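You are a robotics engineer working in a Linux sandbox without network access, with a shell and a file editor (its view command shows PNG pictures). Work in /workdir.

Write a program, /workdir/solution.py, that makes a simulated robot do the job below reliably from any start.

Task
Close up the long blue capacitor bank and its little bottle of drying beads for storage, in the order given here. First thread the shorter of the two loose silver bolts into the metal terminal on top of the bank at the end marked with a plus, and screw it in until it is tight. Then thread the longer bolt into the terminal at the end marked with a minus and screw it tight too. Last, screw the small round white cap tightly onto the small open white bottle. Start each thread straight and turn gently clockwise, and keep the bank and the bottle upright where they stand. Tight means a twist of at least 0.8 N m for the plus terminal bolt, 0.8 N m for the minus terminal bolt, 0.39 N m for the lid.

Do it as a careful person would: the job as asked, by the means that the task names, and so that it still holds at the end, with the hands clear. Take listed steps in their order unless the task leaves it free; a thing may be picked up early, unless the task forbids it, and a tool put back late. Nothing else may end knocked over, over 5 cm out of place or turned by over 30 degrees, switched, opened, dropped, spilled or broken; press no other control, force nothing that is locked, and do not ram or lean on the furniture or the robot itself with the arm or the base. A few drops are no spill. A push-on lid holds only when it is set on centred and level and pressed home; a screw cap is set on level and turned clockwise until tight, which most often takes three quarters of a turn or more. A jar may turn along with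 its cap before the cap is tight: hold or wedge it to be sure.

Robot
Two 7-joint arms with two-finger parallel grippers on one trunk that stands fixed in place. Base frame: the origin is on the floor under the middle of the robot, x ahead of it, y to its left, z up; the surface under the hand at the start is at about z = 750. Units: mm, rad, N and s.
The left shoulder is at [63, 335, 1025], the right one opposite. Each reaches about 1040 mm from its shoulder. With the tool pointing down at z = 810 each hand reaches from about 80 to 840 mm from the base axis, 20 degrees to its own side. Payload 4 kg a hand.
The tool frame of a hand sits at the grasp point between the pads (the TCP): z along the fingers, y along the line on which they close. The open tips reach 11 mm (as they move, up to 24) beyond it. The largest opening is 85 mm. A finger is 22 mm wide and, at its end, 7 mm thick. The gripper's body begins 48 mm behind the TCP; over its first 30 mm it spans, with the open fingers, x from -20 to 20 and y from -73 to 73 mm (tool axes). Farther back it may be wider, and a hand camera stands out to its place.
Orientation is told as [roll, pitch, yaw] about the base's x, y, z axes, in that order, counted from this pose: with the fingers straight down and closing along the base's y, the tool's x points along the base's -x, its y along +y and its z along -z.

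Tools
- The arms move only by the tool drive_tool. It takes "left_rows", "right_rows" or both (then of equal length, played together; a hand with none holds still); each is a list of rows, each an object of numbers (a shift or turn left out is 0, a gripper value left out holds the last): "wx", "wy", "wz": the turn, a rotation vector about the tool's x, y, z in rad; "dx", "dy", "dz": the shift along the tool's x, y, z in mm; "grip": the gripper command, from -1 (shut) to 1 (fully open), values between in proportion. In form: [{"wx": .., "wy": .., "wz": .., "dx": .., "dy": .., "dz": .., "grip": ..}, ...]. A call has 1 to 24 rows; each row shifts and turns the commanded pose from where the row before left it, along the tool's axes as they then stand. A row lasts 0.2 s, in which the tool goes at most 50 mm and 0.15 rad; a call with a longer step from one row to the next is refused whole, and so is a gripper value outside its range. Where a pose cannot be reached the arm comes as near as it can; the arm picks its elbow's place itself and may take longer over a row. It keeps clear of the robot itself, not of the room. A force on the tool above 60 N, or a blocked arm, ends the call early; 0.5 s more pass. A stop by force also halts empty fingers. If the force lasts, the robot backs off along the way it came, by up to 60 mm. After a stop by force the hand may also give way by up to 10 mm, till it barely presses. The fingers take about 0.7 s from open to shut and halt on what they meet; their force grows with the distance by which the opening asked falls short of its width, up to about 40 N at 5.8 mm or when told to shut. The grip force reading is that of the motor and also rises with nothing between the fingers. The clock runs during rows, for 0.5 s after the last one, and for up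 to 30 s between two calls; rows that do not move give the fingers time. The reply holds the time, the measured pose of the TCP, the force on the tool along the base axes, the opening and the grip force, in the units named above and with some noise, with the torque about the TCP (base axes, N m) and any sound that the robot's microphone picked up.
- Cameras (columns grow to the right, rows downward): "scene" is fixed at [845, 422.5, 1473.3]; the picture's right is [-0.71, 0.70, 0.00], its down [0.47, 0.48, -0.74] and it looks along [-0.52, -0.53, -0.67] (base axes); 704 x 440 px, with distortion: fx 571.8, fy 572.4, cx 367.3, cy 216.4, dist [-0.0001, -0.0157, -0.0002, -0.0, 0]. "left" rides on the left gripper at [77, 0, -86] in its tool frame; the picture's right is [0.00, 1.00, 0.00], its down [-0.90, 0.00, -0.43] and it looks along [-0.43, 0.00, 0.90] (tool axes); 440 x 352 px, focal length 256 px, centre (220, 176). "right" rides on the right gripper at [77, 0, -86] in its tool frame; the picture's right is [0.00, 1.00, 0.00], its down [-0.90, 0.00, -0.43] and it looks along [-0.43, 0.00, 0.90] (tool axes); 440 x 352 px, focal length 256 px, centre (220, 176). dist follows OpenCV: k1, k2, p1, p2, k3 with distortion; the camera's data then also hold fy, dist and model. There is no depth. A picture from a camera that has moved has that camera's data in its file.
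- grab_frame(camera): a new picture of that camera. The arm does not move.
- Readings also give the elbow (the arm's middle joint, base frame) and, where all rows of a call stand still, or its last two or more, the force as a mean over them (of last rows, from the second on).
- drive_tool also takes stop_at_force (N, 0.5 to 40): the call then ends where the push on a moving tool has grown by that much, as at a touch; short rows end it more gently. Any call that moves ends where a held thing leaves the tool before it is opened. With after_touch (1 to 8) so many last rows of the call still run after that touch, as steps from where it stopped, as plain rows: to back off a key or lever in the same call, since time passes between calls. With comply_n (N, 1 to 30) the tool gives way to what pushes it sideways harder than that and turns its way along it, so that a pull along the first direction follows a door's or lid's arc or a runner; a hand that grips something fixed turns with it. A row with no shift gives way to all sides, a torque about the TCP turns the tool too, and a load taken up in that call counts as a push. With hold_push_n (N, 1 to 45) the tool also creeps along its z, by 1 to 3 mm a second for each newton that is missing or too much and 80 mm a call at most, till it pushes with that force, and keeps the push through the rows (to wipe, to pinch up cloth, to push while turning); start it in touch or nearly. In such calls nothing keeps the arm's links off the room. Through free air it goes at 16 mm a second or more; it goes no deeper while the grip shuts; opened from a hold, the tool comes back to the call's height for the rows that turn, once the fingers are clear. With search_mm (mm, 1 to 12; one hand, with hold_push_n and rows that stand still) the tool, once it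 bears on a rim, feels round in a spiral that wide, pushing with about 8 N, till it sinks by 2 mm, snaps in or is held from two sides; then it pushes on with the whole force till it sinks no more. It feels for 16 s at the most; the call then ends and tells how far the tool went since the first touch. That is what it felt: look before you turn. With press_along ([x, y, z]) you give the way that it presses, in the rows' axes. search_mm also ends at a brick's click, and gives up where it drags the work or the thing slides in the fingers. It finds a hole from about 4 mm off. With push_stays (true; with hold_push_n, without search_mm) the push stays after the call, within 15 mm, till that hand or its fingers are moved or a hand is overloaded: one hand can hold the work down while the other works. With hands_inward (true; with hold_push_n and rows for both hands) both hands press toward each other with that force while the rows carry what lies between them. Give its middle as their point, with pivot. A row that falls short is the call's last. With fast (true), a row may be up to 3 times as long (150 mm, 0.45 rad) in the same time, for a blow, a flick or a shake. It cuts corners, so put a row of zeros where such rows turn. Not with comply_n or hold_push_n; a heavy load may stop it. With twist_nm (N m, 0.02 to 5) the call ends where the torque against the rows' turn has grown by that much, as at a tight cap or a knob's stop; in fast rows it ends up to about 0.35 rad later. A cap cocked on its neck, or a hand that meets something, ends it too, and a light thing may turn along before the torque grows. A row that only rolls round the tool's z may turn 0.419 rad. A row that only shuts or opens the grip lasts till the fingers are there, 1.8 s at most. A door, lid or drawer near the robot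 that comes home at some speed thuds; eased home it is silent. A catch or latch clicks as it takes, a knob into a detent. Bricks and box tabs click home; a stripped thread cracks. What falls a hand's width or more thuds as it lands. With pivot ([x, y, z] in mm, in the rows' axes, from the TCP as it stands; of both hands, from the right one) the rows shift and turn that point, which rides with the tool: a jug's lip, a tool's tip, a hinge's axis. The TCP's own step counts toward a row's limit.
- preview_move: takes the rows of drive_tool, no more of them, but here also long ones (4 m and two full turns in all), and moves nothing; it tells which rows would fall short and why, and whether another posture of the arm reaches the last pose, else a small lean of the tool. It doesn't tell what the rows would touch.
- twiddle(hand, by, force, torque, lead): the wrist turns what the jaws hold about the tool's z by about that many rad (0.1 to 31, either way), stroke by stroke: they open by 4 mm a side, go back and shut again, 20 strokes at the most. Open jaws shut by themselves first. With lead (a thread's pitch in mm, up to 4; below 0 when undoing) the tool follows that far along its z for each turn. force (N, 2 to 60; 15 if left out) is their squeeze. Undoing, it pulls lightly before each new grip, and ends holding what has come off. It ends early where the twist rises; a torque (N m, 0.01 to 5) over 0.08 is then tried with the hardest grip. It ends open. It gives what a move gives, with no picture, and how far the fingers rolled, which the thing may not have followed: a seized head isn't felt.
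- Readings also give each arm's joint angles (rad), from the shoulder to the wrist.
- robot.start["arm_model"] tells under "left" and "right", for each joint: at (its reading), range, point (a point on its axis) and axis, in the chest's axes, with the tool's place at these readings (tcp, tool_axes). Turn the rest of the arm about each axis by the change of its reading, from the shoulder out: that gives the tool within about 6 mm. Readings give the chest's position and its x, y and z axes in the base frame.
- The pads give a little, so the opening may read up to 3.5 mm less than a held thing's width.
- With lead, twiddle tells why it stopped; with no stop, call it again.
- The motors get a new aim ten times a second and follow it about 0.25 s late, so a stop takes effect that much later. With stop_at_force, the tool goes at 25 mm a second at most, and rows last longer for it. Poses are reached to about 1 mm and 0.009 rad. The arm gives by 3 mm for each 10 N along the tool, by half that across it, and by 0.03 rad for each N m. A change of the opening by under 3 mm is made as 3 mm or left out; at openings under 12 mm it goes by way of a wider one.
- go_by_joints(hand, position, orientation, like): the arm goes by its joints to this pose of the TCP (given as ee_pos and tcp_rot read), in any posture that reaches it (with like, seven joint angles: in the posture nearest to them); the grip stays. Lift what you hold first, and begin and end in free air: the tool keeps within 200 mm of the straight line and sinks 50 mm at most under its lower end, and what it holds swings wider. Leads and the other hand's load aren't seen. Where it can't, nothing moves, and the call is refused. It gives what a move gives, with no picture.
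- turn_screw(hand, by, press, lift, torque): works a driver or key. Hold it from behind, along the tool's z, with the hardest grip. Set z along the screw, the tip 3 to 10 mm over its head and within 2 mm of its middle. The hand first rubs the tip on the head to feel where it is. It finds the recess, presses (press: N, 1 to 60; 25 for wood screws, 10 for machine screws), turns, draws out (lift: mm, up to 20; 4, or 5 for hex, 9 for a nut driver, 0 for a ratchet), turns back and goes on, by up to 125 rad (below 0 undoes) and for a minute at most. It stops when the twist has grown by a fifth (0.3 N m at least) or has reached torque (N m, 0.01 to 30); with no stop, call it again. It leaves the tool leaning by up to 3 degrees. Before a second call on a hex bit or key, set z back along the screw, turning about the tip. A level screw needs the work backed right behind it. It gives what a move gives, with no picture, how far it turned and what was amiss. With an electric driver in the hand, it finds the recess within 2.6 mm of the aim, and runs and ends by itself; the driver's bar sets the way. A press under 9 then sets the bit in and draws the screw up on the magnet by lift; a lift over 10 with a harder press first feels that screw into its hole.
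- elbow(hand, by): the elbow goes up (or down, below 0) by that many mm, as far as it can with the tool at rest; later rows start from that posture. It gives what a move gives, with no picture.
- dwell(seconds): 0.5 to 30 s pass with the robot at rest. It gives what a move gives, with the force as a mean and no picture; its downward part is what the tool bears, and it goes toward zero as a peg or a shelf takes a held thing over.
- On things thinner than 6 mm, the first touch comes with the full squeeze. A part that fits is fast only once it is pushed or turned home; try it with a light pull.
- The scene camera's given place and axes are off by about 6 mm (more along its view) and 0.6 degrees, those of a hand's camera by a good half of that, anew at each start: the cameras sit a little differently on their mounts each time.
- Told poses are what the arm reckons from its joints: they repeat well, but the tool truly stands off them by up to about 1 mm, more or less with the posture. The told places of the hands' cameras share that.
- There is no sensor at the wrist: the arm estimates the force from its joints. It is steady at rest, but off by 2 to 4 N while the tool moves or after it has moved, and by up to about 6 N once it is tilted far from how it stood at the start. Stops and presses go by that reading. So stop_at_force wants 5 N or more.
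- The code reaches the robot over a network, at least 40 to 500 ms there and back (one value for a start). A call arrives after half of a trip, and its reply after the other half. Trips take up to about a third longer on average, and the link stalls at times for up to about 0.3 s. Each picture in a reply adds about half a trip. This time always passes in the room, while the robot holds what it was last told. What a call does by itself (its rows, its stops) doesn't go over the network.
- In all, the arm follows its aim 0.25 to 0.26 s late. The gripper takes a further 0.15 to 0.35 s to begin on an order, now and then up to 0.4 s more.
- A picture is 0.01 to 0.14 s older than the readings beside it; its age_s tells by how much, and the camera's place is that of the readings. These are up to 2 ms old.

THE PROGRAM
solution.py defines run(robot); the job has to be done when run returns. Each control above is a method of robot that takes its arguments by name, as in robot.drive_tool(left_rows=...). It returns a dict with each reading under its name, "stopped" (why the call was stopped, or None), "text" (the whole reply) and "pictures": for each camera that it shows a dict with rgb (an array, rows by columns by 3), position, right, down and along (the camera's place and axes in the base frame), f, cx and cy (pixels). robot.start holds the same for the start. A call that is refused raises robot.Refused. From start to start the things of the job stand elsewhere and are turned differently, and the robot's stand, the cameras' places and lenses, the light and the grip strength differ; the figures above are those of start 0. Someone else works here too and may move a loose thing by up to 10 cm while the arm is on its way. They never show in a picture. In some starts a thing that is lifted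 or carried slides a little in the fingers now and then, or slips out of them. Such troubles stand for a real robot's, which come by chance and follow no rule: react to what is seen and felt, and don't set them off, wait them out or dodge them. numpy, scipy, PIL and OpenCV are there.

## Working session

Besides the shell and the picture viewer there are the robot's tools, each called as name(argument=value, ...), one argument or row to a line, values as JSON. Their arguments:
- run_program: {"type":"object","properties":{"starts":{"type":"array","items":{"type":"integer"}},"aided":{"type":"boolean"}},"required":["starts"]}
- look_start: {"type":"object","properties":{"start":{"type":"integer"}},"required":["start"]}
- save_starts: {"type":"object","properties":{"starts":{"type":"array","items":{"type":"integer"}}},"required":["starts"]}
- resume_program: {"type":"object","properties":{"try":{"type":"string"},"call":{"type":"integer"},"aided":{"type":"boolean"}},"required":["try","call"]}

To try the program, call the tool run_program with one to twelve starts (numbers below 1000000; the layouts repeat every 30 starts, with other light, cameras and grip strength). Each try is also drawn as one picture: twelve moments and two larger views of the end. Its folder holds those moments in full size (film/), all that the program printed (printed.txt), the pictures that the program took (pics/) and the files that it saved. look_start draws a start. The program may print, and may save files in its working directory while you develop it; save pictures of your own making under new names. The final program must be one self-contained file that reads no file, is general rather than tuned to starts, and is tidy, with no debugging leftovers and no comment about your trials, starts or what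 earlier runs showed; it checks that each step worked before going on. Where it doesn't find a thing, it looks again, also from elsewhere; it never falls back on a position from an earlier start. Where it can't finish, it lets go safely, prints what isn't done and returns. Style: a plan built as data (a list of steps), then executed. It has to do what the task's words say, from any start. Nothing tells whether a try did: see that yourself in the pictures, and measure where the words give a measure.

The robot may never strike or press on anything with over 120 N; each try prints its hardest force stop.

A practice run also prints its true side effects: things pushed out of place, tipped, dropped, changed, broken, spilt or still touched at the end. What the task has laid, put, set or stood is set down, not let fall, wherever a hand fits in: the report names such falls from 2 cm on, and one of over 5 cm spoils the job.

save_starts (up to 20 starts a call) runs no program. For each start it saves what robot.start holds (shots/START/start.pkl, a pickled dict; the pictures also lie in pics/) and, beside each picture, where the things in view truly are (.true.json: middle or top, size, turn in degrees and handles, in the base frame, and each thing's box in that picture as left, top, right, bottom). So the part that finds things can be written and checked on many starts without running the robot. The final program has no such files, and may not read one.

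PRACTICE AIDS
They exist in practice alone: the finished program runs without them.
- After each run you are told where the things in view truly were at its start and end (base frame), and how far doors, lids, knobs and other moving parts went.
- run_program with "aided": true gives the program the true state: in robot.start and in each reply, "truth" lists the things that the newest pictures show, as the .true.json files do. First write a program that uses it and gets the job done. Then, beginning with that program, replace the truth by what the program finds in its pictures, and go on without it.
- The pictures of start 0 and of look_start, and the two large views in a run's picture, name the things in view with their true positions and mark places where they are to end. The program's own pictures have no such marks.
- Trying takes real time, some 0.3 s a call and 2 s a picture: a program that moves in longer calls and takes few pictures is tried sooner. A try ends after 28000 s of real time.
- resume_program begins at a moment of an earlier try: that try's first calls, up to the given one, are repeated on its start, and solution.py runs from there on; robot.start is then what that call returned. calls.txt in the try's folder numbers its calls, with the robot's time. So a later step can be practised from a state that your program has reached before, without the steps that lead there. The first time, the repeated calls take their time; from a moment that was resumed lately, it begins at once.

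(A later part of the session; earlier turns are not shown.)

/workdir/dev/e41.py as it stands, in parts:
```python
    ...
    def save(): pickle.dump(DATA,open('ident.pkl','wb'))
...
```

run_program(
  starts=[390,391,392,393,394,395,396,397,398,399,400,401],
)

```text
start 390: the program ran to its end; ended at 1347 s after 508 calls; force stops 0; side effects: none; picture: runs/097_start390/film.png
truly, at the start (base frame, mm): supercapacitor bank middle [569.0, -50.0, 821.0], turned 104.0 degrees; silica gel bottle middle [533.0, 185.0, 782.0], turned 148.0 degrees; plus terminal bolt middle [380.0, -130.0, 776.0], turned 90.0 degrees; plus terminal nut middle [380.0, -130.0, 765.0], turned to 90.0 degrees (shut 0.0, open 7862.0); plus terminal washer middle [380.0, -130.0, 758.0], slid to -0.2 (shut 0.0, open 27.0); lid middle [370.0, 170.0, 756.0], turned 90.0 degrees; minus terminal bolt middle [380.0, 30.0, 784.0], turned 90.0 degrees; insulating tape middle [620.0, 200.0, 759.0], turned 90.0 degrees; steel parts dish middle [650.0, 395.0, 771.0], turned 90.0 degrees; minus terminal nut middle [380.0, 30.0, 765.0], turned to 90.0 degrees (shut 0.0, open 12470.0); minus terminal washer middle [380.0, 30.0, 758.0], slid to -0.2 (shut 0.0, open 43.0); nine-volt battery middle [718.0, 215.0, 774.0], turned 75.0 degrees; round battery middle [715.0, 290.0, 757.0], turned 78.0 degrees; nine-volt battery middle [730.0, 165.0, 774.0], turned 100.0 degrees; round battery middle [750.0, 290.0, 757.0], turned 98.0 degrees
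truly, at the end (base frame, mm): supercapacitor bank middle [569.0, -50.0, 821.0], turned 103.0 degrees; silica gel bottle middle [533.0, 186.0, 782.0], turned 147.0 degrees; black box lid middle [626.0, -534.0, 813.0], turned 105.0 degrees; black storage box middle [626.0, -534.0, 789.0], turned 105.0 degrees; disc case lid middle [628.0, -540.0, 760.0], turned to -0.0 degrees (shut 0.0, open 175.0); clear disc case middle [628.0, -540.0, 754.0], turned 105.0 degrees; blank disc middle [713.0, -671.0, 811.0], turned -150.0 degrees; blank disc middle [713.0, -670.0, 809.0], turned 170.0 degrees; blank disc middle [713.0, -670.0, 807.0], turned 90.0 degrees; shrink-wrapped pack of blank discs middle [714.0, -671.0, 782.0], turned 90.0 degrees; offcut of white wire middle [694.0, -719.0, 778.0]; steel parts dish middle [650.0, 395.0, 771.0], turned 90.0 degrees; disc spindle middle [714.0, -671.0, 804.0], turned 90.0 degrees; yellow duster middle [752.0, 587.0, 751.0], its own corners [[855.0, 487.0, 751.0], [854.0, 684.0, 751.0], [656.0, 684.0, 751.0], [657.0, 487.0, 752.0]], 100% lying open; plus terminal bolt middle [604.0, -205.0, 911.0], turned 168.0 degrees; plus terminal nut middle [604.0, -205.0, 900.0], turned to 90.0 degrees (shut 0.0, open 7862.0)
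truly, parts that move: plus terminal nut turns from 0 (shut) to 7862 (open) degrees: 90 at the start, 90 to 90 on the way, 90 at the end; plus terminal washer slides from 0 (shut) to 27 (open) mm: -0.2 at the start, -0.2 to -0 on the way, -0 at the end; minus terminal nut turns from 0 (shut) to 12470 (open) degrees: 90 at the start, 90 to 90 on the way, 90 at the end; minus terminal washer slides from 0 (shut) to 43 (open) mm: -0.2 at the start, -0.2 to 0 on the way, -0.1 at the end; disc case lid turns from 0 (shut) to 175 (open) degrees: -0 at the start, -0 to -0 on the way, -0 at the end; black probe-end clip lever turns from 0 (shut) to 38 (open) degrees: 3.1 at the start, 3.1 to 3.1 on the way, 3.1 at the end; red probe-end clip lever turns from 0 (shut) to 38 (open) degrees: 3.4 at the start, 3.4 to 3.4 on the way, 3.4 at the end; multimeter range dial turns from 0 (shut) to 180 (open) degrees: 54 at the start, 54 to 54 on the way, 54 at the end
Both bolts and the cap are screwed on.

start 391: the program ran to its end; ended at 1717 s after 647 calls; force stops 1, the hardest at 81 N; side effects: none; picture: runs/097_start391/film.png
truly, at the start (base frame, mm): supercapacitor bank middle [457.0, -52.0, 821.0], turned 93.0 degrees; silica gel bottle middle [455.0, 327.0, 782.0], turned 67.0 degrees; minus terminal bolt middle [380.0, 30.0, 784.0], turned 90.0 degrees; plus terminal bolt middle [380.0, -130.0, 776.0], turned 90.0 degrees; minus terminal nut middle [380.0, 30.0, 765.0], turned to 90.0 degrees (shut 0.0, open 12470.0); plus terminal nut middle [380.0, -130.0, 765.0], turned to 90.0 degrees (shut 0.0, open 7862.0); minus terminal washer middle [380.0, 30.0, 758.0], slid to -0.2 (shut 0.0, open 43.0); plus terminal washer middle [380.0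, -130.0, 758.0], slid to -0.2 (shut 0.0, open 27.0); lid middle [370.0, 170.0, 756.0], turned 90.0 degrees
truly, at the end (base frame, mm): supercapacitor bank middle [462.0, -75.0, 821.0], turned 95.0 degrees; silica gel bottle middle [455.0, 329.0, 782.0], turned 65.0 degrees; black box lid middle [626.0, -534.0, 813.0], turned 105.0 degrees; pen pot middle [595.0, 620.0, 799.0], turned 90.0 degrees; black storage box middle [626.0, -534.0, 789.0], turned 105.0 degrees; disc case lid middle [628.0, -540.0, 760.0], turned to -0.0 degrees (shut 0.0, open 175.0); clear disc case middle [628.0, -540.0, 754.0], turned 105.0 degrees; lid middle [455.0, 329.0, 812.0], turned -177.0 degrees; plus terminal bolt middle [474.0, -234.0, 911.0], turned -155.0 degrees; plus terminal nut middle [474.0, -234.0, 900.0], turned to 90.0 degrees (shut 0.0, open 7862.0); steel parts dish middle [650.0, 395.0, 771.0], turned 90.0 degrees; plus terminal washer middle [474.0, -234.0, 894.0], slid to -0.0 (shut 0.0, open 27.0); yellow duster middle [752.0, 587.0, 751.0], its own corners [[855.0, 487.0, 751.0], [854.0, 684.0, 751.0], [655.0, 684.0, 751.0], [657.0, 487.0, 752.0]], 100% lying open
truly, parts that move: minus terminal nut turns from 0 (shut) to 12470 (open) degrees: 90 at the start, 90 to 90 on the way, 90 at the end; plus terminal nut turns from 0 (shut) to 7862 (open) degrees: 90 at the start, 90 to 90 on the way, 90 at the end; minus terminal washer slides from 0 (shut) to 43 (open) mm: -0.2 at the start, -0.2 to 0 on the way, -0 at the end; plus terminal washer slides from 0 (shut) to 27 (open) mm: -0.2 at the start, -0.2 to -0 on the way, -0 at the end; multimeter range dial turns from 0 (shut) to 180 (open) degrees: 54 at the start, 54 to 54 on the way, 54 at the end;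 disc case lid turns from 0 (shut) to 175 (open) degrees: -0 at the start, -0 to -0 on the way, -0 at the end; black probe-end clip lever turns from 0 (shut) to 38 (open) degrees: 3.1 at the start, 3.1 to 3.1 on the way, 3.1 at the end; red probe-end clip lever turns from 0 (shut) to 38 (open) degrees: 3.4 at the start, 3.4 to 3.4 on the way, 3.4 at the end
Could not screw the short bolt in: the right hand missed the short bolt.
Both bolts and the cap are screwed on.

start 392: the program ran to its end; ended at 1618 s after 665 calls; force stops 0; side effects: none; picture: runs/097_start392/film.png
truly, at the start (base frame, mm): supercapacitor bank middle [536.0, -39.0, 821.0], turned -104.0 degrees; silica gel bottle middle [547.0, 227.0, 782.0], turned -113.0 degrees; plus terminal bolt middle [430.0, -130.0, 776.0], turned 90.0 degrees; plus terminal nut middle [430.0, -130.0, 765.0], turned to 90.0 degrees (shut 0.0, open 7862.0); plus terminal washer middle [430.0, -130.0, 758.0], slid to -0.2 (shut 0.0, open 27.0); minus terminal bolt middle [430.0, 30.0, 784.0], turned 90.0 degrees; lid middle [420.0, 170.0, 756.0], turned 90.0 degrees; minus terminal nut middle [430.0, 30.0, 765.0], turned to 90.0 degrees (shut 0.0, open 12470.0); minus terminal washer middle [430.0, 30.0, 758.0], slid to -0.2 (shut 0.0, open 43.0)
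truly, at the end (base frame, mm): supercapacitor bank middle [536.0, -38.0, 821.0], turned -104.0 degrees; silica gel bottle middle [546.0, 227.0, 782.0], turned -131.0 degrees; black box lid middle [676.0, -534.0, 813.0], turned 105.0 degrees; black storage box middle [676.0, -534.0, 789.0], turned 105.0 degrees; disc case lid middle [678.0, -540.0, 760.0], turned to -0.0 degrees (shut 0.0, open 175.0); clear disc case middle [678.0, -540.0, 754.0], turned 105.0 degrees; minus terminal bolt middle [495.0, -200.0, 919.0], turned 175.0 degrees; minus terminal nut middle [495.0, -200.0, 900.0], turned to 90.0 degrees (shut 0.0, open 12470.0); minus terminal washer middle [495.0, -200.0, 894.0], slid to -0.1 (shut 0.0, open 43.0); lid middle [546.0, 227.0, 812.0], turned 178.0 degrees
truly, parts that move: plus terminal nut turns from 0 (shut) to 7862 (open) degrees: 90 at the start, 90 to 90 on the way, 90 at the end; plus terminal washer slides from 0 (shut) to 27 (open) mm: -0.2 at the start, -0.2 to -0 on the way, -0.1 at the end; minus terminal nut turns from 0 (shut) to 12470 (open) degrees: 90 at the start, 90 to 90 on the way, 90 at the end; minus terminal washer slides from 0 (shut) to 43 (open) mm: -0.2 at the start, -0.2 to -0 on the way, -0.1 at the end; disc case lid turns from 0 (shut) to 175 (open) degrees: -0 at the start, -0 to -0 on the way, -0 at the end; black probe-end clip lever turns from 0 (shut) to 38 (open) degrees: 3.1 at the start, 3.1 to 3.1 on the way, 3.1 at the end; minus spring washer slides from 0 (shut) to 44 (open) mm: 0.3 at the start, 0.3 to 0.3 on the way, 0.3 at the end; red probe-end clip lever turns from 0 (shut) to 38 (open) degrees: 3.4 at the start, 3.4 to 3.4 on the way, 3.4 at the end
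Both bolts and the cap are screwed on.

start 393: the program ran to its end; ended at 1506 s after 691 calls; force stops 0; side effects: none; picture: runs/097_start393/film.png
truly, at the start (base frame, mm): supercapacitor bank middle [652.0, -119.0, 821.0], turned 76.0 degrees; silica gel bottle middle [504.0, 385.0, 782.0], turned 168.0 degrees; minus terminal bolt middle [430.0, -20.0, 784.0], turned 90.0 degrees; plus terminal bolt middle [430.0, -180.0, 776.0], turned 90.0 degrees; minus terminal nut middle [430.0, -20.0, 765.0], turned to 90.0 degrees (shut 0.0, open 12470.0); minus terminal washer middle [430.0, -20.0, 758.0], slid to -0.2 (shut 0.0, open 43.0); plus terminal nut middle [430.0, -180.0, 765.0], turned to 90.0 degrees (shut 0.0, open 7862.0); plus terminal washer middle [430.0, -180.0, 758.0], slid to -0.2 (shut 0.0, open 27.0); lid middle [420.0, 120.0, 756.0], turned 90.0 degrees
truly, at the end (base frame, mm): supercapacitor bank middle [652.0, -119.0, 821.0], turned 75.0 degrees; silica gel bottle middle [503.0, 387.0, 782.0], turned 167.0 degrees; lid middle [503.0, 387.0, 812.0], turned -135.0 degrees; black box lid middle [676.0, -584.0, 813.0], turned 105.0 degrees; pen pot middle [645.0, 570.0, 799.0], turned 90.0 degrees; black storage box middle [676.0, -584.0, 789.0], turned 105.0 degrees; disc case lid middle [678.0, -590.0, 760.0], turned to -0.0 degrees (shut 0.0, open 175.0); clear disc case middle [678.0, -590.0, 754.0], turned 105.0 degrees; plus terminal bolt middle [610.0, -272.0, 911.0], turned 174.0 degrees; plus terminal nut middle [610.0, -272.0, 900.0], turned to 90.0 degrees (shut 0.0, open 7862.0); plus terminal washer middle [610.0, -272.0, 894.0], slid to -0.1 (shut 0.0, open 27.0); steel parts dish middle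 [700.0, 345.0, 771.0], turned 90.0 degrees; yellow duster middle [802.0, 537.0, 751.0], its own corners [[905.0, 437.0, 751.0], [904.0, 634.0, 751.0], [705.0, 634.0, 751.0], [707.0, 437.0, 752.0]], 100% lying open
truly, parts that move: minus terminal nut turns from 0 (shut) to 12470 (open) degrees: 90 at the start, 90 to 90 on the way, 90 at the end; minus terminal washer slides from 0 (shut) to 43 (open) mm: -0.2 at the start, -0.2 to 0 on the way, -0.1 at the end; plus terminal nut turns from 0 (shut) to 7862 (open) degrees: 90 at the start, 90 to 90 on the way, 90 at the end; plus terminal washer slides from 0 (shut) to 27 (open) mm: -0.2 at the start, -0.2 to -0 on the way, -0.1 at the end; disc case lid turns from 0 (shut) to 175 (open) degrees: -0 at the start, -0 to -0 on the way, -0 at the end; minus spring washer slides from 0 (shut) to 44 (open) mm: 0.3 at the start, 0.3 to 0.3 on the way, 0.3 at the end; multimeter range dial turns from 0 (shut) to 180 (open) degrees: 54 at the start, 54 to 54 on the way, 54 at the end; multimeter hold button slides from 0 (shut) to 2 (open) mm: -0 at the start, -0 to -0 on the way, -0 at the end
Both bolts and the cap are screwed on.

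start 394: the program ran to its end; ended at 3460 s after 1335 calls; force stops 0; side effects: none; picture: runs/097_start394/film.png
truly, at the start (base frame, mm): supercapacitor bank middle [546.0, -119.0, 821.0], turned -111.0 degrees; silica gel bottle middle [299.0, 257.0, 782.0], turned -110.0 degrees; lid middle [370.0, 120.0, 756.0], turned 90.0 degrees; steel parts dish middle [650.0, 345.0, 771.0], turned 90.0 degrees; insulating tape middle [620.0, 150.0, 759.0], turned 90.0 degrees; plus terminal bolt middle [380.0, -180.0, 776.0], turned 90.0 degrees; minus terminal bolt middle [380.0, -20.0, 784.0], turned 90.0 degrees; plus terminal washer middle [380.0, -180.0, 758.0], slid to -0.2 (shut 0.0, open 27.0); minus terminal nut middle [380.0, -20.0, 765.0], turned to 90.0 degrees (shut 0.0, open 12470.0); round battery middle [715.0, 240.0, 757.0], turned 78.0 degrees; nine-volt battery middle [718.0, 165.0, 774.0], turned 75.0 degrees; minus terminal washer middle [380.0, -20.0, 758.0], slid to -0.2 (shut 0.0, open 43.0); pen pot middle [595.0, 570.0, 799.0], turned 90.0 degrees; round battery middle [750.0, 240.0, 757.0], turned 98.0 degrees; nine-volt battery middle [730.0, 115.0, 774.0], turned 100.0 degrees
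truly, at the end (base frame, mm): supercapacitor bank middle [547.0, -120.0, 821.0], turned -111.0 degrees; silica gel bottle middle [300.0, 259.0, 782.0], turned -108.0 degrees; black box lid middle [626.0, -584.0, 813.0], turned 105.0 degrees; pen pot middle [595.0, 570.0, 799.0], turned 90.0 degrees; black storage box middle [626.0, -584.0, 789.0], turned 105.0 degrees; disc case lid middle [628.0, -590.0, 760.0], turned to -0.0 degrees (shut 0.0, open 175.0); minus terminal bolt middle [487.0, -276.0, 919.0], turned 160.0 degrees; clear disc case middle [628.0, -590.0, 754.0], turned 105.0 degrees; minus terminal nut middle [487.0, -276.0, 900.0], turned to 90.0 degrees (shut 0.0, open 12470.0); minus terminal washer middle [487.0, -276.0, 894.0], slid to -0.1 (shut 0.0, open 43.0); blank disc middle [713.0, -721.0, 811.0], turned -150.0 degrees; shrink-wrapped pack of blank discs middle [714.0, -721.0, 782.0], turned 90.0 degrees; offcut of white wire middle [694.0, -769.0, 778.0]; disc spindle middle [714.0, -721.0, 804.0], turned 90.0 degrees; yellow duster middle [752.0, 537.0, 751.0], its own corners [[855.0, 437.0, 751.0], [854.0, 634.0, 751.0], [656.0, 634.0, 751.0], [657.0, 437.0, 752.0]], 100% lying open; steel parts dish middle [650.0, 345.0, 771.0], turned 90.0 degrees
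truly, parts that move: plus terminal washer slides from 0 (shut) to 27 (open) mm: -0.2 at the start, -0.2 to 0 on the way, -0.1 at the end; minus terminal nut turns from 0 (shut) to 12470 (open) degrees: 90 at the start, 90 to 90 on the way, 90 at the end; minus terminal washer slides from 0 (shut) to 43 (open) mm: -0.2 at the start, -0.2 to 0 on the way, -0.1 at the end; disc case lid turns from 0 (shut) to 175 (open) degrees: -0 at the start, -0 to -0 on the way, -0 at the end; plus terminal nut turns from 0 (shut) to 7862 (open) degrees: 90 at the start, 90 to 90 on the way, 90 at the end; black probe-end clip lever turns from 0 (shut) to 38 (open) degrees: 3.1 at the start, 3.1 to 3.1 on the way, 3.1 at the end; red probe-end clip lever turns from 0 (shut) to 38 (open) degrees: 3.4 at the start, 3.4 to 3.4 on the way, 3.4 at the end; multimeter range dial turns from 0 (shut) to 180 (open) degrees: 54 at the start, 54 to 54 on the way, 54 at the end
Could not thread the short bolt into the plus terminal: the right hand was stopped in row 4 (right hand): the held thing left the tool; the commanded pose is now the measured one.
Could not find the short bolt: the short bolt is not to be seen.
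Could not find the short bolt: the short bolt is not to be seen.
Could not find the short bolt: the short bolt is not to be seen.
Could not find the short bolt: the short bolt is not to be seen.
Could not find the short bolt: the short bolt is not to be seen.
Could not stand the short bolt up if it lies: the right hand was stopped in row 1 (right hand): the held thing left the tool; the commanded pose is now the measured one.
Both bolts and the cap are screwed on.

start 395: the program ran to its end; ended at 1672 s after 706 calls; force stops 0; side effects: none; picture: runs/097_start395/film.png
truly, at the start (base frame, mm): supercapacitor bank middle [453.0, -117.0, 821.0], turned -112.0 degrees; silica gel bottle middle [259.0, 183.0, 782.0], turned -91.0 degrees; plus terminal bolt middle [330.0, -180.0, 776.0], turned 90.0 degrees; minus terminal bolt middle [330.0, -20.0, 784.0], turned 90.0 degrees; plus terminal washer middle [330.0, -180.0, 758.0], slid to -0.2 (shut 0.0, open 27.0); minus terminal nut middle [330.0, -20.0, 765.0], turned to 90.0 degrees (shut 0.0, open 12470.0); lid middle [320.0, 120.0, 756.0], turned 90.0 degrees; minus terminal washer middle [330.0, -20.0, 758.0], slid to -0.2 (shut 0.0, open 43.0); insulating tape middle [570.0, 150.0, 759.0], turned 90.0 degrees; nine-volt battery middle [668.0, 165.0, 774.0], turned 75.0 degrees; nine-volt battery middle [680.0, 115.0, 774.0], turned 100.0 degrees; steel parts dish middle [600.0, 345.0, 771.0], turned 90.0 degrees; round battery middle [665.0, 240.0, 757.0], turned 78.0 degrees; round battery middle [700.0, 240.0, 757.0], turned 98.0 degrees; multimeter middle [739.0, -235.0, 766.0], turned 83.0 degrees; multimeter range dial middle [756.0, -237.0, 784.0], turned to 54.0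 degrees (shut 0.0, open 180.0)
truly, at the end (base frame, mm): supercapacitor bank middle [453.0, -116.0, 821.0], turned -112.0 degrees; silica gel bottle middle [260.0, 184.0, 782.0], turned -104.0 degrees; black box lid middle [576.0, -584.0, 813.0], turned 105.0 degrees; black storage box middle [576.0, -584.0, 789.0], turned 105.0 degrees; disc case lid middle [578.0, -590.0, 760.0], turned to -0.0 degrees (shut 0.0, open 175.0); clear disc case middle [578.0, -590.0, 754.0], turned 105.0 degrees; minus terminal bolt middle [391.0, -271.0, 919.0], turned 154.0 degrees; minus terminal nut middle [391.0, -271.0, 900.0], turned to 90.0 degrees (shut 0.0, open 12470.0); minus terminal washer middle [391.0, -271.0, 894.0], slid to -0.1 (shut 0.0, open 43.0); red test probe middle [722.0, -453.0, 758.0], turned 89.0 degrees; black test probe middle [678.0, -393.0, 756.0], turned 57.0 degrees; black probe lead middle [722.0, -443.0, 754.0]
truly, parts that move: plus terminal washer slides from 0 (shut) to 27 (open) mm: -0.2 at the start, -0.2 to -0 on the way, -0.1 at the end; minus terminal nut turns from 0 (shut) to 12470 (open) degrees: 90 at the start, 90 to 90 on the way, 90 at the end; minus terminal washer slides from 0 (shut) to 43 (open) mm: -0.2 at the start, -0.2 to 0 on the way, -0.1 at the end; multimeter range dial turns from 0 (shut) to 180 (open) degrees: 54 at the start, 54 to 54 on the way, 54 at the end; disc case lid turns from 0 (shut) to 175 (open) degrees: -0 at the start, -0 to -0 on the way, -0 at the end; multimeter hold button slides from 0 (shut) to 2 (open) mm: -0 at the start, -0 to -0 on the way, -0 at the end; black probe-end clip lever turns from 0 (shut) to 38 (open) degrees: 3.1 at the start, 3.1 to 3.1 on the way, 3.1 at the end; red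 probe-end clip lever turns from 0 (shut) to 38 (open) degrees: 3.4 at the start, 3.4 to 3.4 on the way, 3.4 at the end
Both bolts and the cap are screwed on.

start 396: the program ran to its end; ended at 1471 s after 546 calls; force stops 0; side effects: none; picture: runs/097_start396/film.png
truly, at the start (base frame, mm): supercapacitor bank middle [590.0, -131.0, 821.0], turned -111.0 degrees; silica gel bottle middle [373.0, 249.0, 782.0], turned 65.0 degrees; plus terminal bolt middle [380.0, -180.0, 776.0], turned 90.0 degrees; lid middle [370.0, 120.0, 756.0], turned 90.0 degrees; plus terminal nut middle [380.0, -180.0, 765.0], turned to 90.0 degrees (shut 0.0, open 7862.0); plus terminal washer middle [380.0, -180.0, 758.0], slid to -0.2 (shut 0.0, open 27.0); minus terminal bolt middle [380.0, -20.0, 784.0], turned 90.0 degrees; minus terminal nut middle [380.0, -20.0, 765.0], turned to 90.0 degrees (shut 0.0, open 12470.0); insulating tape middle [620.0, 150.0, 759.0], turned 90.0 degrees; minus terminal washer middle [380.0, -20.0, 758.0], slid to -0.2 (shut 0.0, open 43.0); steel parts dish middle [650.0, 345.0, 771.0], turned 90.0 degrees
truly, at the end (base frame, mm): supercapacitor bank middle [589.0, -132.0, 821.0], turned -112.0 degrees; silica gel bottle middle [374.0, 249.0, 782.0], turned 64.0 degrees; black box lid middle [626.0, -584.0, 813.0], turned 105.0 degrees; pen pot middle [595.0, 570.0, 799.0], turned 90.0 degrees; black storage box middle [626.0, -584.0, 789.0], turned 105.0 degrees; minus terminal bolt middle [528.0, -287.0, 919.0], turned 161.0 degrees; disc case lid middle [628.0, -590.0, 760.0], turned to -0.0 degrees (shut 0.0, open 175.0); clear disc case middle [628.0, -590.0, 754.0], turned 105.0 degrees; minus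 terminal washer middle [528.0, -287.0, 894.0], slid to -0.1 (shut 0.0, open 43.0); yellow duster middle [752.0, 537.0, 751.0], its own corners [[855.0, 437.0, 751.0], [854.0, 634.0, 751.0], [656.0, 634.0, 751.0], [657.0, 437.0, 752.0]], 100% lying open; steel parts dish middle [650.0, 345.0, 771.0], turned 90.0 degrees; lid middle [374.0, 249.0, 812.0], turned -157.0 degrees; black test probe middle [728.0, -393.0, 756.0], turned 57.0 degrees; black probe lead middle [772.0, -443.0, 754.0]
truly, parts that move: plus terminal nut turns from 0 (shut) to 7862 (open) degrees: 90 at the start, 90 to 90 on the way, 90 at the end; plus terminal washer slides from 0 (shut) to 27 (open) mm: -0.2 at the start, -0.2 to -0 on the way, -0.1 at the end; minus terminal nut turns from 0 (shut) to 12470 (open) degrees: 90 at the start, 90 to 90 on the way, 90 at the end; minus terminal washer slides from 0 (shut) to 43 (open) mm: -0.2 at the start, -0.2 to 0 on the way, -0.1 at the end; disc case lid turns from 0 (shut) to 175 (open) degrees: -0 at the start, -0 to -0 on the way, -0 at the end; black probe-end clip lever turns from 0 (shut) to 38 (open) degrees: 3.1 at the start, 3.1 to 3.1 on the way, 3.1 at the end; red probe-end clip lever turns from 0 (shut) to 38 (open) degrees: 3.4 at the start, 3.4 to 3.4 on the way, 3.4 at the end; minus spring washer slides from 0 (shut) to 44 (open) mm: 0.3 at the start, 0.3 to 0.3 on the way, 0.3 at the end
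Both bolts and the cap are screwed on.

start 397: the program ran to its end; ended at 1530 s after 694 calls; force stops 0; side effects: none; picture: runs/097_start397/film.png
truly, at the start (base frame, mm): supercapacitor bank middle [513.0, -166.0, 821.0], turned -176.0 degrees; silica gel bottle middle [303.0, 324.0, 782.0], turned 157.0 degrees; plus terminal bolt middle [380.0, -230.0, 776.0], turned 90.0 degrees; minus terminal bolt middle [380.0, -70.0, 784.0], turned 90.0 degrees; plus terminal washer middle [380.0, -230.0, 758.0], slid to -0.2 (shut 0.0, open 27.0); lid middle [370.0, 70.0, 756.0], turned 90.0 degrees; minus terminal nut middle [380.0, -70.0, 765.0], turned to 90.0 degrees (shut 0.0, open 12470.0); minus terminal washer middle [380.0, -70.0, 758.0], slid to -0.2 (shut 0.0, open 43.0); insulating tape middle [620.0, 100.0, 759.0], turned 90.0 degrees; steel parts dish middle [650.0, 295.0, 771.0], turned 90.0 degrees
truly, at the end (base frame, mm): supercapacitor bank middle [510.0, -166.0, 821.0], turned -177.0 degrees; silica gel bottle middle [301.0, 323.0, 782.0], turned 106.0 degrees; black box lid middle [626.0, -634.0, 813.0], turned 105.0 degrees; black storage box middle [626.0, -634.0, 789.0], turned 105.0 degrees; disc case lid middle [628.0, -640.0, 760.0], turned to -0.0 degrees (shut 0.0, open 175.0); clear disc case middle [628.0, -640.0, 754.0], turned 105.0 degrees; blank disc middle [714.0, -770.0, 811.0], turned -150.0 degrees; blank disc middle [714.0, -770.0, 809.0], turned 170.0 degrees; blank disc middle [714.0, -770.0, 807.0], turned 90.0 degrees; lid middle [301.0, 323.0, 812.0], turned 174.0 degrees; shrink-wrapped pack of blank discs middle [714.0, -770.0, 782.0], turned 90.0 degrees; black test probe middle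 [728.0, -443.0, 756.0], turned 57.0 degrees; offcut of white wire middle [695.0, -818.0, 778.0]; disc spindle middle [714.0, -770.0, 804.0], turned 90.0 degrees; red test probe middle [773.0, -502.0, 758.0], turned 89.0 degrees; black probe lead middle [772.0, -493.0, 754.0]
truly, parts that move: plus terminal washer slides from 0 (shut) to 27 (open) mm: -0.2 at the start, -0.2 to -0 on the way, -0.1 at the end; minus terminal nut turns from 0 (shut) to 12470 (open) degrees: 90 at the start, 90 to 90 on the way, 90 at the end; minus terminal washer slides from 0 (shut) to 43 (open) mm: -0.2 at the start, -0.2 to 0 on the way, -0.1 at the end; disc case lid turns from 0 (shut) to 175 (open) degrees: -0 at the start, -0 to -0 on the way, -0 at the end; black probe-end clip lever turns from 0 (shut) to 38 (open) degrees: 3.1 at the start, 3.1 to 3.1 on the way, 3.1 at the end; multimeter range dial turns from 0 (shut) to 180 (open) degrees: 54 at the start, 54 to 54 on the way, 54 at the end; red probe-end clip lever turns from 0 (shut) to 38 (open) degrees: 3.4 at the start, 3.4 to 3.4 on the way, 3.4 at the end; plus terminal nut turns from 0 (shut) to 7862 (open) degrees: 90 at the start, 90 to 90 on the way, 90 at the end
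Both bolts and the cap are screwed on.

start 398: the program ran to its end; ended at 1539 s after 659 calls; force stops 0; side effects: none; picture: runs/097_start398/film.png
truly, at the start (base frame, mm): supercapacitor bank middle [613.0, -96.0, 821.0], turned -76.0 degrees; silica gel bottle middle [513.0, 392.0, 782.0], turned 4.0 degrees; plus terminal bolt middle [430.0, -180.0, 776.0], turned 90.0 degrees; minus terminal bolt middle [430.0, -20.0, 784.0], turned 90.0 degrees; plus terminal nut middle [430.0, -180.0, 765.0], turned to 90.0 degrees (shut 0.0, open 7862.0); plus terminal washer middle [430.0, -180.0, 758.0], slid to -0.2 (shut 0.0, open 27.0); minus terminal nut middle [430.0, -20.0, 765.0], turned to 90.0 degrees (shut 0.0, open 12470.0); minus terminal washer middle [430.0, -20.0, 758.0], slid to -0.2 (shut 0.0, open 43.0); lid middle [420.0, 120.0, 756.0], turned 90.0 degrees
truly, at the end (base frame, mm): supercapacitor bank middle [613.0, -96.0, 821.0], turned -76.0 degrees; silica gel bottle middle [511.0, 392.0, 782.0], turned -8.0 degrees; black box lid middle [676.0, -584.0, 813.0], turned 105.0 degrees; lid middle [511.0, 392.0, 812.0], turned -137.0 degrees; black storage box middle [676.0, -584.0, 789.0], turned 105.0 degrees; disc case lid middle [678.0, -590.0, 760.0], turned to -0.0 degrees (shut 0.0, open 175.0); clear disc case middle [678.0, -590.0, 754.0], turned 105.0 degrees; minus terminal bolt middle [653.0, -258.0, 919.0], turned 149.0 degrees; blank disc middle [763.0, -721.0, 811.0], turned -150.0 degrees; minus terminal nut middle [653.0, -258.0, 900.0], turned to 90.0 degrees (shut 0.0, open 12470.0); minus terminal washer middle [653.0, -258.0, 894.0], slid to -0.1 (shut 0.0, open 43.0); shrink-wrapped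 pack of blank discs middle [764.0, -721.0, 782.0], turned 90.0 degrees; offcut of white wire middle [744.0, -769.0, 778.0]; disc spindle middle [764.0, -721.0, 804.0], turned 90.0 degrees; steel parts dish middle [700.0, 345.0, 771.0], turned 90.0 degrees
truly, parts that move: plus terminal nut turns from 0 (shut) to 7862 (open) degrees: 90 at the start, 90 to 90 on the way, 90 at the end; plus terminal washer slides from 0 (shut) to 27 (open) mm: -0.2 at the start, -0.2 to 0 on the way, -0.1 at the end; minus terminal nut turns from 0 (shut) to 12470 (open) degrees: 90 at the start, 90 to 90 on the way, 90 at the end; minus terminal washer slides from 0 (shut) to 43 (open) mm: -0.2 at the start, -0.2 to 0 on the way, -0.1 at the end; disc case lid turns from 0 (shut) to 175 (open) degrees: -0 at the start, -0 to -0 on the way, -0 at the end; black probe-end clip lever turns from 0 (shut) to 38 (open) degrees: 3.1 at the start, 3.1 to 3.1 on the way, 3.1 at the end; multimeter range dial turns from 0 (shut) to 180 (open) degrees: 54 at the start, 54 to 54 on the way, 54 at the end; minus spring washer slides from 0 (shut) to 44 (open) mm: 0.3 at the start, 0.3 to 0.3 on the way, 0.3 at the end
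The short bolt is as tight as both hands can turn it, but they felt only 0.74 N m.
Both bolts and the cap are screwed on.

start 399: the program ran to its end; ended at 1650 s after 687 calls; force stops 0; side effects: none; picture: runs/097_start399/film.png
truly, at the start (base frame, mm): supercapacitor bank middle [515.0, -127.0, 821.0], turned 93.0 degrees; silica gel bottle middle [489.0, 160.0, 782.0], turned -80.0 degrees; plus terminal bolt middle [330.0, -180.0, 776.0], turned 90.0 degrees; plus terminal nut middle [330.0, -180.0, 765.0], turned to 90.0 degrees (shut 0.0, open 7862.0); lid middle [320.0, 120.0, 756.0], turned 90.0 degrees; plus terminal washer middle [330.0, -180.0, 758.0], slid to -0.2 (shut 0.0, open 27.0); insulating tape middle [570.0, 150.0, 759.0], turned 90.0 degrees; minus terminal bolt middle [330.0, -20.0, 784.0], turned 90.0 degrees
truly, at the end (base frame, mm): supercapacitor bank middle [514.0, -128.0, 821.0], turned 92.0 degrees; silica gel bottle middle [488.0, 160.0, 782.0], turned -95.0 degrees; black box lid middle [576.0, -584.0, 813.0], turned 105.0 degrees; black storage box middle [576.0, -584.0, 789.0], turned 105.0 degrees; disc case lid middle [578.0, -590.0, 760.0], turned to -0.0 degrees (shut 0.0, open 175.0); plus terminal bolt middle [520.0, -286.0, 911.0], turned 171.0 degrees; clear disc case middle [578.0, -590.0, 754.0], turned 105.0 degrees; plus terminal nut middle [520.0, -286.0, 900.0], turned to 90.0 degrees (shut 0.0, open 7862.0); plus spring washer middle [520.0, -286.0, 896.0], slid to 0.3 (shut 0.0, open 28.0); plus terminal washer middle [520.0, -286.0, 894.0], slid to -0.1 (shut 0.0, open 27.0); steel parts dish middle [600.0, 345.0, 771.0], turned 90.0 degrees; black test probe middle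 [678.0, -393.0, 756.0], turned 57.0 degrees; red test probe middle [723.0, -452.0, 758.0], turned 89.0 degrees; black probe lead middle [722.0, -443.0, 754.0]; red probe-end clip lever middle [725.0, -383.0, 764.0], turned to 3.4 degrees (shut 0.0, open 38.0); tied coil of test leads middle [756.0, -413.0, 755.0], turned 90.0 degrees
truly, parts that move: plus terminal nut turns from 0 (shut) to 7862 (open) degrees: 90 at the start, 90 to 90 on the way, 90 at the end; plus terminal washer slides from 0 (shut) to 27 (open) mm: -0.2 at the start, -0.2 to 0 on the way, -0.1 at the end; disc case lid turns from 0 (shut) to 175 (open) degrees: -0 at the start, -0 to -0 on the way, -0 at the end; power strip switch turns from -11 (shut) to 11 (open) degrees: -11 at the start, -11 to -11 on the way, -11 at the end; minus terminal nut turns from 0 (shut) to 12470 (open) degrees: 90 at the start, 90 to 90 on the way, 90 at the end; minus terminal washer slides from 0 (shut) to 43 (open) mm: -0.2 at the start, -0.2 to -0 on the way, -0.1 at the end; black probe-end clip lever turns from 0 (shut) to 38 (open) degrees: 3.1 at the start, 3.1 to 3.1 on the way, 3.1 at the end; red probe-end clip lever turns from 0 (shut) to 38 (open) degrees: 3.4 at the start, 3.4 to 3.4 on the way, 3.4 at the end
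Both bolts and the cap are screwed on.

start 400: the program ran to its end; ended at 2458 s after 983 calls; force stops 0; side effects: none; picture: runs/097_start400/film.png
truly, at the start (base frame, mm): supercapacitor bank middle [579.0, -163.0, 821.0], turned 116.0 degrees; silica gel bottle middle [457.0, 418.0, 782.0], turned 28.0 degrees; plus terminal bolt middle [430.0, -180.0, 776.0], turned 90.0 degrees; minus terminal bolt middle [430.0, -20.0, 784.0], turned 90.0 degrees; plus terminal nut middle [430.0, -180.0, 765.0], turned to 90.0 degrees (shut 0.0, open 7862.0); plus terminal washer middle [430.0, -180.0, 758.0], slid to -0.2 (shut 0.0, open 27.0); minus terminal nut middle [430.0, -20.0, 765.0], turned to 90.0 degrees (shut 0.0, open 12470.0); minus terminal washer middle [430.0, -20.0, 758.0], slid to -0.2 (shut 0.0, open 43.0); lid middle [420.0, 120.0, 756.0], turned 90.0 degrees
truly, at the end (base frame, mm): supercapacitor bank middle [578.0, -162.0, 821.0], turned 115.0 degrees; silica gel bottle middle [457.0, 417.0, 782.0], turned 31.0 degrees; lid middle [457.0, 417.0, 812.0], turned -125.0 degrees; black box lid middle [676.0, -584.0, 813.0], turned 105.0 degrees; pen pot middle [645.0, 570.0, 799.0], turned 90.0 degrees; black storage box middle [676.0, -584.0, 789.0], turned 105.0 degrees; plus terminal bolt middle [645.0, -306.0, 911.0], turned -159.0 degrees; disc case lid middle [678.0, -590.0, 760.0], turned to -0.0 degrees (shut 0.0, open 175.0); plus terminal nut middle [645.0, -306.0, 900.0], turned to 90.0 degrees (shut 0.0, open 7862.0); plus terminal washer middle [645.0, -306.0, 894.0], slid to -0.1 (shut 0.0, open 27.0); clear disc case middle [678.0, -590.0, 754.0], turned 105.0 degrees; steel parts dish middle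 [700.0, 345.0, 771.0], turned 90.0 degrees; yellow duster middle [802.0, 537.0, 751.0], its own corners [[905.0, 437.0, 751.0], [904.0, 634.0, 751.0], [706.0, 634.0, 751.0], [707.0, 437.0, 752.0]], 100% lying open
truly, parts that move: plus terminal nut turns from 0 (shut) to 7862 (open) degrees: 90 at the start, 90 to 90 on the way, 90 at the end; plus terminal washer slides from 0 (shut) to 27 (open) mm: -0.2 at the start, -0.2 to 0 on the way, -0.1 at the end; minus terminal nut turns from 0 (shut) to 12470 (open) degrees: 90 at the start, 90 to 90 on the way, 90 at the end; minus terminal washer slides from 0 (shut) to 43 (open) mm: -0.2 at the start, -0.2 to 0 on the way, -0.1 at the end; disc case lid turns from 0 (shut) to 175 (open) degrees: -0 at the start, -0 to -0 on the way, -0 at the end; black probe-end clip lever turns from 0 (shut) to 38 (open) degrees: 3.1 at the start, 3.1 to 3.1 on the way, 3.1 at the end; multimeter range dial turns from 0 (shut) to 180 (open) degrees: 54 at the start, 54 to 54 on the way, 54 at the end; minus spring washer slides from 0 (shut) to 44 (open) mm: 0.3 at the start, 0.3 to 0.3 on the way, 0.3 at the end
Could not thread the short bolt into the plus terminal: the right hand was stopped in row 3 (right hand): the force on the tool changed by as much as was asked; the commanded pose now lies on the row's line, as far along as the tool got.
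Could not stand the short bolt up if it lies: the short bolt slipped from the fingers.
Could not stand the short bolt up if it lies: the short bolt slipped from the fingers.
Both bolts and the cap are screwed on.

start 401: the program ran to its end; ended at 1409 s after 607 calls; force stops 0; side effects: none; picture: runs/097_start401/film.png
truly, at the start (base frame, mm): supercapacitor bank middle [606.0, -148.0, 821.0], turned 126.0 degrees; silica gel bottle middle [433.0, 247.0, 782.0], turned -162.0 degrees; lid middle [420.0, 120.0, 756.0], turned 90.0 degrees; plus terminal bolt middle [430.0, -180.0, 776.0], turned 90.0 degrees; minus terminal bolt middle [430.0, -20.0, 784.0], turned 90.0 degrees; plus terminal nut middle [430.0, -180.0, 765.0], turned to 90.0 degrees (shut 0.0, open 7862.0); plus terminal washer middle [430.0, -180.0, 758.0], slid to -0.2 (shut 0.0, open 27.0); minus terminal nut middle [430.0, -20.0, 765.0], turned to 90.0 degrees (shut 0.0, open 12470.0); minus terminal washer middle [430.0, -20.0, 758.0], slid to -0.2 (shut 0.0, open 43.0); insulating tape middle [670.0, 150.0, 759.0], turned 90.0 degrees
truly, at the end (base frame, mm): supercapacitor bank middle [604.0, -147.0, 821.0], turned 125.0 degrees; silica gel bottle middle [433.0, 247.0, 782.0], turned -166.0 degrees; black box lid middle [676.0, -584.0, 813.0], turned 105.0 degrees; black storage box middle [676.0, -584.0, 789.0], turned 105.0 degrees; disc case lid middle [678.0, -590.0, 760.0], turned to -0.0 degrees (shut 0.0, open 175.0); clear disc case middle [678.0, -590.0, 754.0], turned 105.0 degrees; plus terminal bolt middle [696.0, -277.0, 911.0], turned -169.0 degrees; plus terminal nut middle [696.0, -277.0, 900.0], turned to 90.0 degrees (shut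 0.0, open 7862.0); plus terminal washer middle [696.0, -277.0, 894.0], slid to -0.1 (shut 0.0, open 27.0); lid middle [433.0, 247.0, 812.0], turned -155.0 degrees; disc spindle middle [764.0, -720.0, 804.0], turned 90.0 degrees
truly, parts that move: plus terminal nut turns from 0 (shut) to 7862 (open) degrees: 90 at the start, 90 to 90 on the way, 90 at the end; plus terminal washer slides from 0 (shut) to 27 (open) mm: -0.2 at the start, -0.2 to 0 on the way, -0.1 at the end; minus terminal nut turns from 0 (shut) to 12470 (open) degrees: 90 at the start, 90 to 90 on the way, 90 at the end; minus terminal washer slides from 0 (shut) to 43 (open) mm: -0.2 at the start, -0.2 to 0 on the way, -0.1 at the end; disc case lid turns from 0 (shut) to 175 (open) degrees: -0 at the start, -0 to -0 on the way, -0 at the end; black probe-end clip lever turns from 0 (shut) to 38 (open) degrees: 3.1 at the start, 3.1 to 3.1 on the way, 3.1 at the end; multimeter hold button slides from 0 (shut) to 2 (open) mm: -0 at the start, -0 to -0 on the way, -0 at the end; multimeter range dial turns from 0 (shut) to 180 (open) degrees: 54 at the start, 54 to 54 on the way, 54 at the end
Both bolts and the cap are screwed on.
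```

```bash
cd /workdir; python3 -c "
from PIL import Image, ImageDraw
ims=[]
for s in range(390,402):
    im=Image.open(f'runs/097_start{s}/film.png').convert('RGB').crop((0,600,640,1000)).resize((480,300))
    ImageDraw.Draw(im).text((4,285),str(s),fill=(255,255,0)); ims.append(im)
M=Image.new('RGB',(480*4,300*3))
for i,im in enumerate(ims): M.paste(im,((i%4)*480,(i//4)*300))
M.save('dev/m097.png')"; grep -n -i "stop" runs/097_start391/calls.txt | cut -c1-260 | head -20; ls runs/097_start391 runs/097_start391/film | head -40
```

```text
runs/097_start391:
calls.txt
film
film.png
pics
printed.txt
solution.py

runs/097_start391/film:
00_0s.png
01_46s.png
02_90s.png
03_144s.png
04_313s.png
05_434s.png
06_548s.png
07_754s.png
08_1032s.png
09_1274s.png
10_1490s.png
11_1717s.png
```

View /workdir/dev/m097.png

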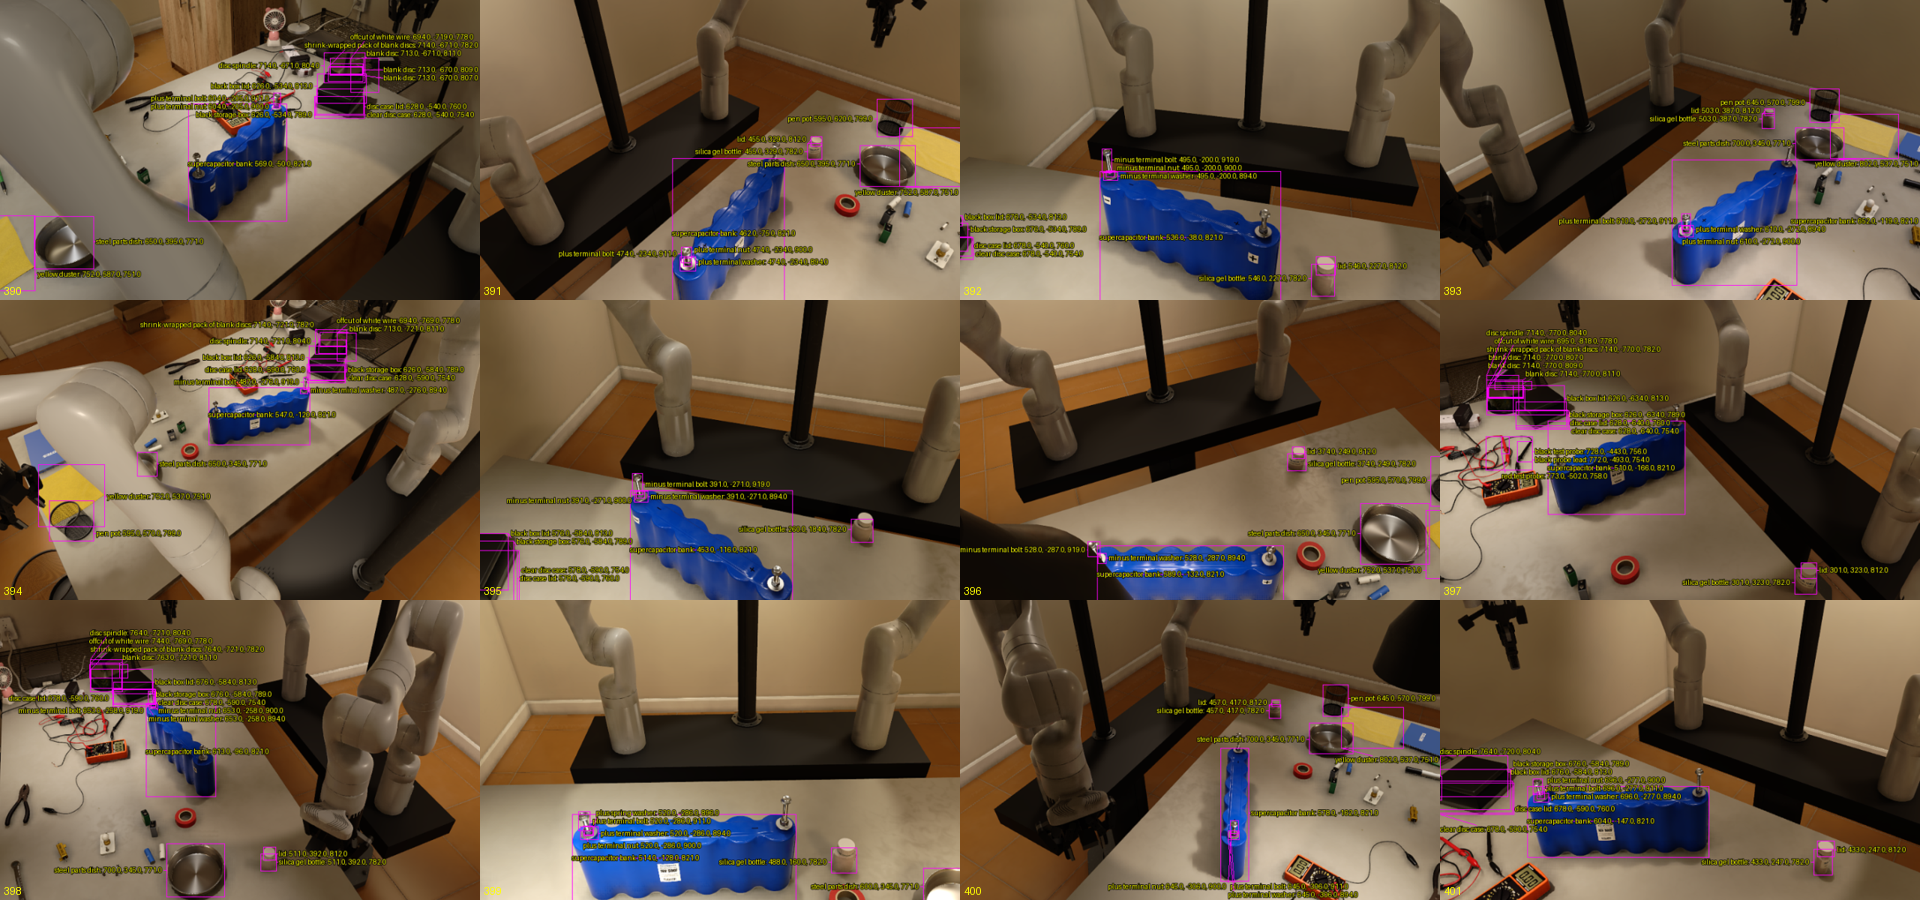

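```bash
cd /workdir; python3 -c "
from PIL import Image, ImageDraw
ims=[]
for s in (390,394,397,391):
    im=Image.open(f'runs/097_start{s}/film.png').convert('RGB'); print(im.size); im=im.crop((640,600,1280,1000))
    ImageDraw.Draw(im).text((4,385),str(s),fill=(255,255,0)); ims.append(im)
M=Image.new('RGB',(640*2,400*2))
for i,im in enumerate(ims): M.paste(im,((i%2)*640,(i//2)*400))
M.save('dev/m097b.png')"; head -5 runs/097_start391/calls.txt | cut -c1-300; sed -n 125,215p runs/097_start391/calls.txt | cut -c1-150 | paste - - - ; ls runs/097_start391/pics | grep png | tr '\n' ' ' | cut -c1-1500
```

```text
(1280, 1000)
(1280, 1000)
(1280, 1000)
(1280, 1000)
1 7.8 s go_by_joints
2 15.7 s go_by_joints
3 17.6 s drive_tool
4 18.0 s grab_frame
5 21.7 s drive_tool
125 407.6 s drive_tool	126 408.1 s grab_frame	127 411.8 s drive_tool
128 412.3 s grab_frame	129 416.7 s drive_tool	130 418.0 s drive_tool
131 420.8 s drive_tool	132 423.1 s drive_tool	133 423.5 s grab_frame
134 427.3 s drive_tool	135 427.7 s grab_frame	136 431.5 s drive_tool
137 431.9 s grab_frame	138 434.2 s drive_tool	139 434.7 s grab_frame
140 438.4 s drive_tool	141 438.9 s grab_frame	142 464.7 s drive_tool
143 466.1 s drive_tool	144 469.8 s drive_tool	145 471.2 s drive_tool
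146 471.6 s grab_frame	147 477.5 s drive_tool	148 478.0 s grab_frame
149 490.8 s drive_tool	150 492.9 s drive_tool	151 493.4 s grab_frame
152 499.4 s drive_tool	153 499.8 s grab_frame	154 507.3 s drive_tool
155 508.6 s drive_tool	156 510.7 s drive_tool	157 515.2 s drive_tool
158 516.6 s drive_tool	159 517.9 s drive_tool	160 519.2 s drive_tool
161 521.6 s drive_tool	162 523.1 s drive_tool	163 525.1 s drive_tool
164 530.7 s drive_tool	165 533.1 s drive_tool	166 538.8 s drive_tool
167 540.1 s drive_tool	168 542.2 s drive_tool	169 547.7 s drive_tool
170 549.7 s drive_tool	171 555.5 s drive_tool	172 556.8 s drive_tool
173 558.9 s drive_tool	174 564.4 s drive_tool	175 566.8 s drive_tool
176 572.5 s drive_tool	177 573.9 s drive_tool	178 575.2 s drive_tool
179 577.1 s drive_tool	180 582.7 s drive_tool	181 584.8 s drive_tool
182 590.5 s drive_tool	183 592.6 s drive_tool	184 598.1 s drive_tool
185 600.4 s drive_tool	186 606.1 s drive_tool	187 607.5 s drive_tool
188 608.8 s drive_tool	189 611.0 s drive_tool	190 616.5 s drive_tool
191 618.4 s drive_tool	192 624.1 s drive_tool	193 625.5 s drive_tool
194 627.5 s drive_tool	195 633.0 s drive_tool	196 635.5 s drive_tool
197 641.3 s drive_tool	198 642.6 s drive_tool	199 644.7 s drive_tool
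200 650.3 s drive_tool	201 652.6 s drive_tool	202 658.3 s drive_tool
203 659.6 s drive_tool	204 661.8 s drive_tool	205 667.3 s drive_tool
206 669.2 s drive_tool	207 675.0 s drive_tool	208 676.9 s drive_tool
209 682.5 s drive_tool	210 684.8 s drive_tool	211 690.5 s drive_tool
212 692.0 s drive_tool	213 694.1 s drive_tool	214 699.6 s drive_tool
215 701.5 s drive_tool		
000_left.png 000_right.png 000_scene.png 006_left.png 009_left.png 011_left.png 014_left.png 016_left.png 021_right.png 024_right.png 026_right.png 029_right.png 031_right.png 037_left.png 039_left.png 041_left.png 045_left.png 047_left.png 049_left.png 056_right.png 058_right.png 060_right.png 064_right.png 066_right.png 068_right.png 073_left.png 076_left.png 081_right.png 083_right.png 088_left.png 091_left.png 095_left.png 097_left.png 102_right.png 104_right.png 107_right.png 109_right.png 113_right.png 118_right.png 126_right.png 129_right.png 148_left.png 150_left.png 152_left.png 154_left.png 157_left.png 162_right.png 164_right.png 166_right.png 169_right.png 171_right.png 177_left.png 179_left.png 183_left.png 185_left.png 261_right.png 269_right.png 421_left.png 423_left.png 427_left.png 429_left.png 437_left.png 442_left.png 446_left.png 448_left.png 451_left.png 518_left.png 528_left.png 610_left.png 612_left.png 617_left.png 621_left.png 631_left.png 648_right.png 657_left.png 
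```

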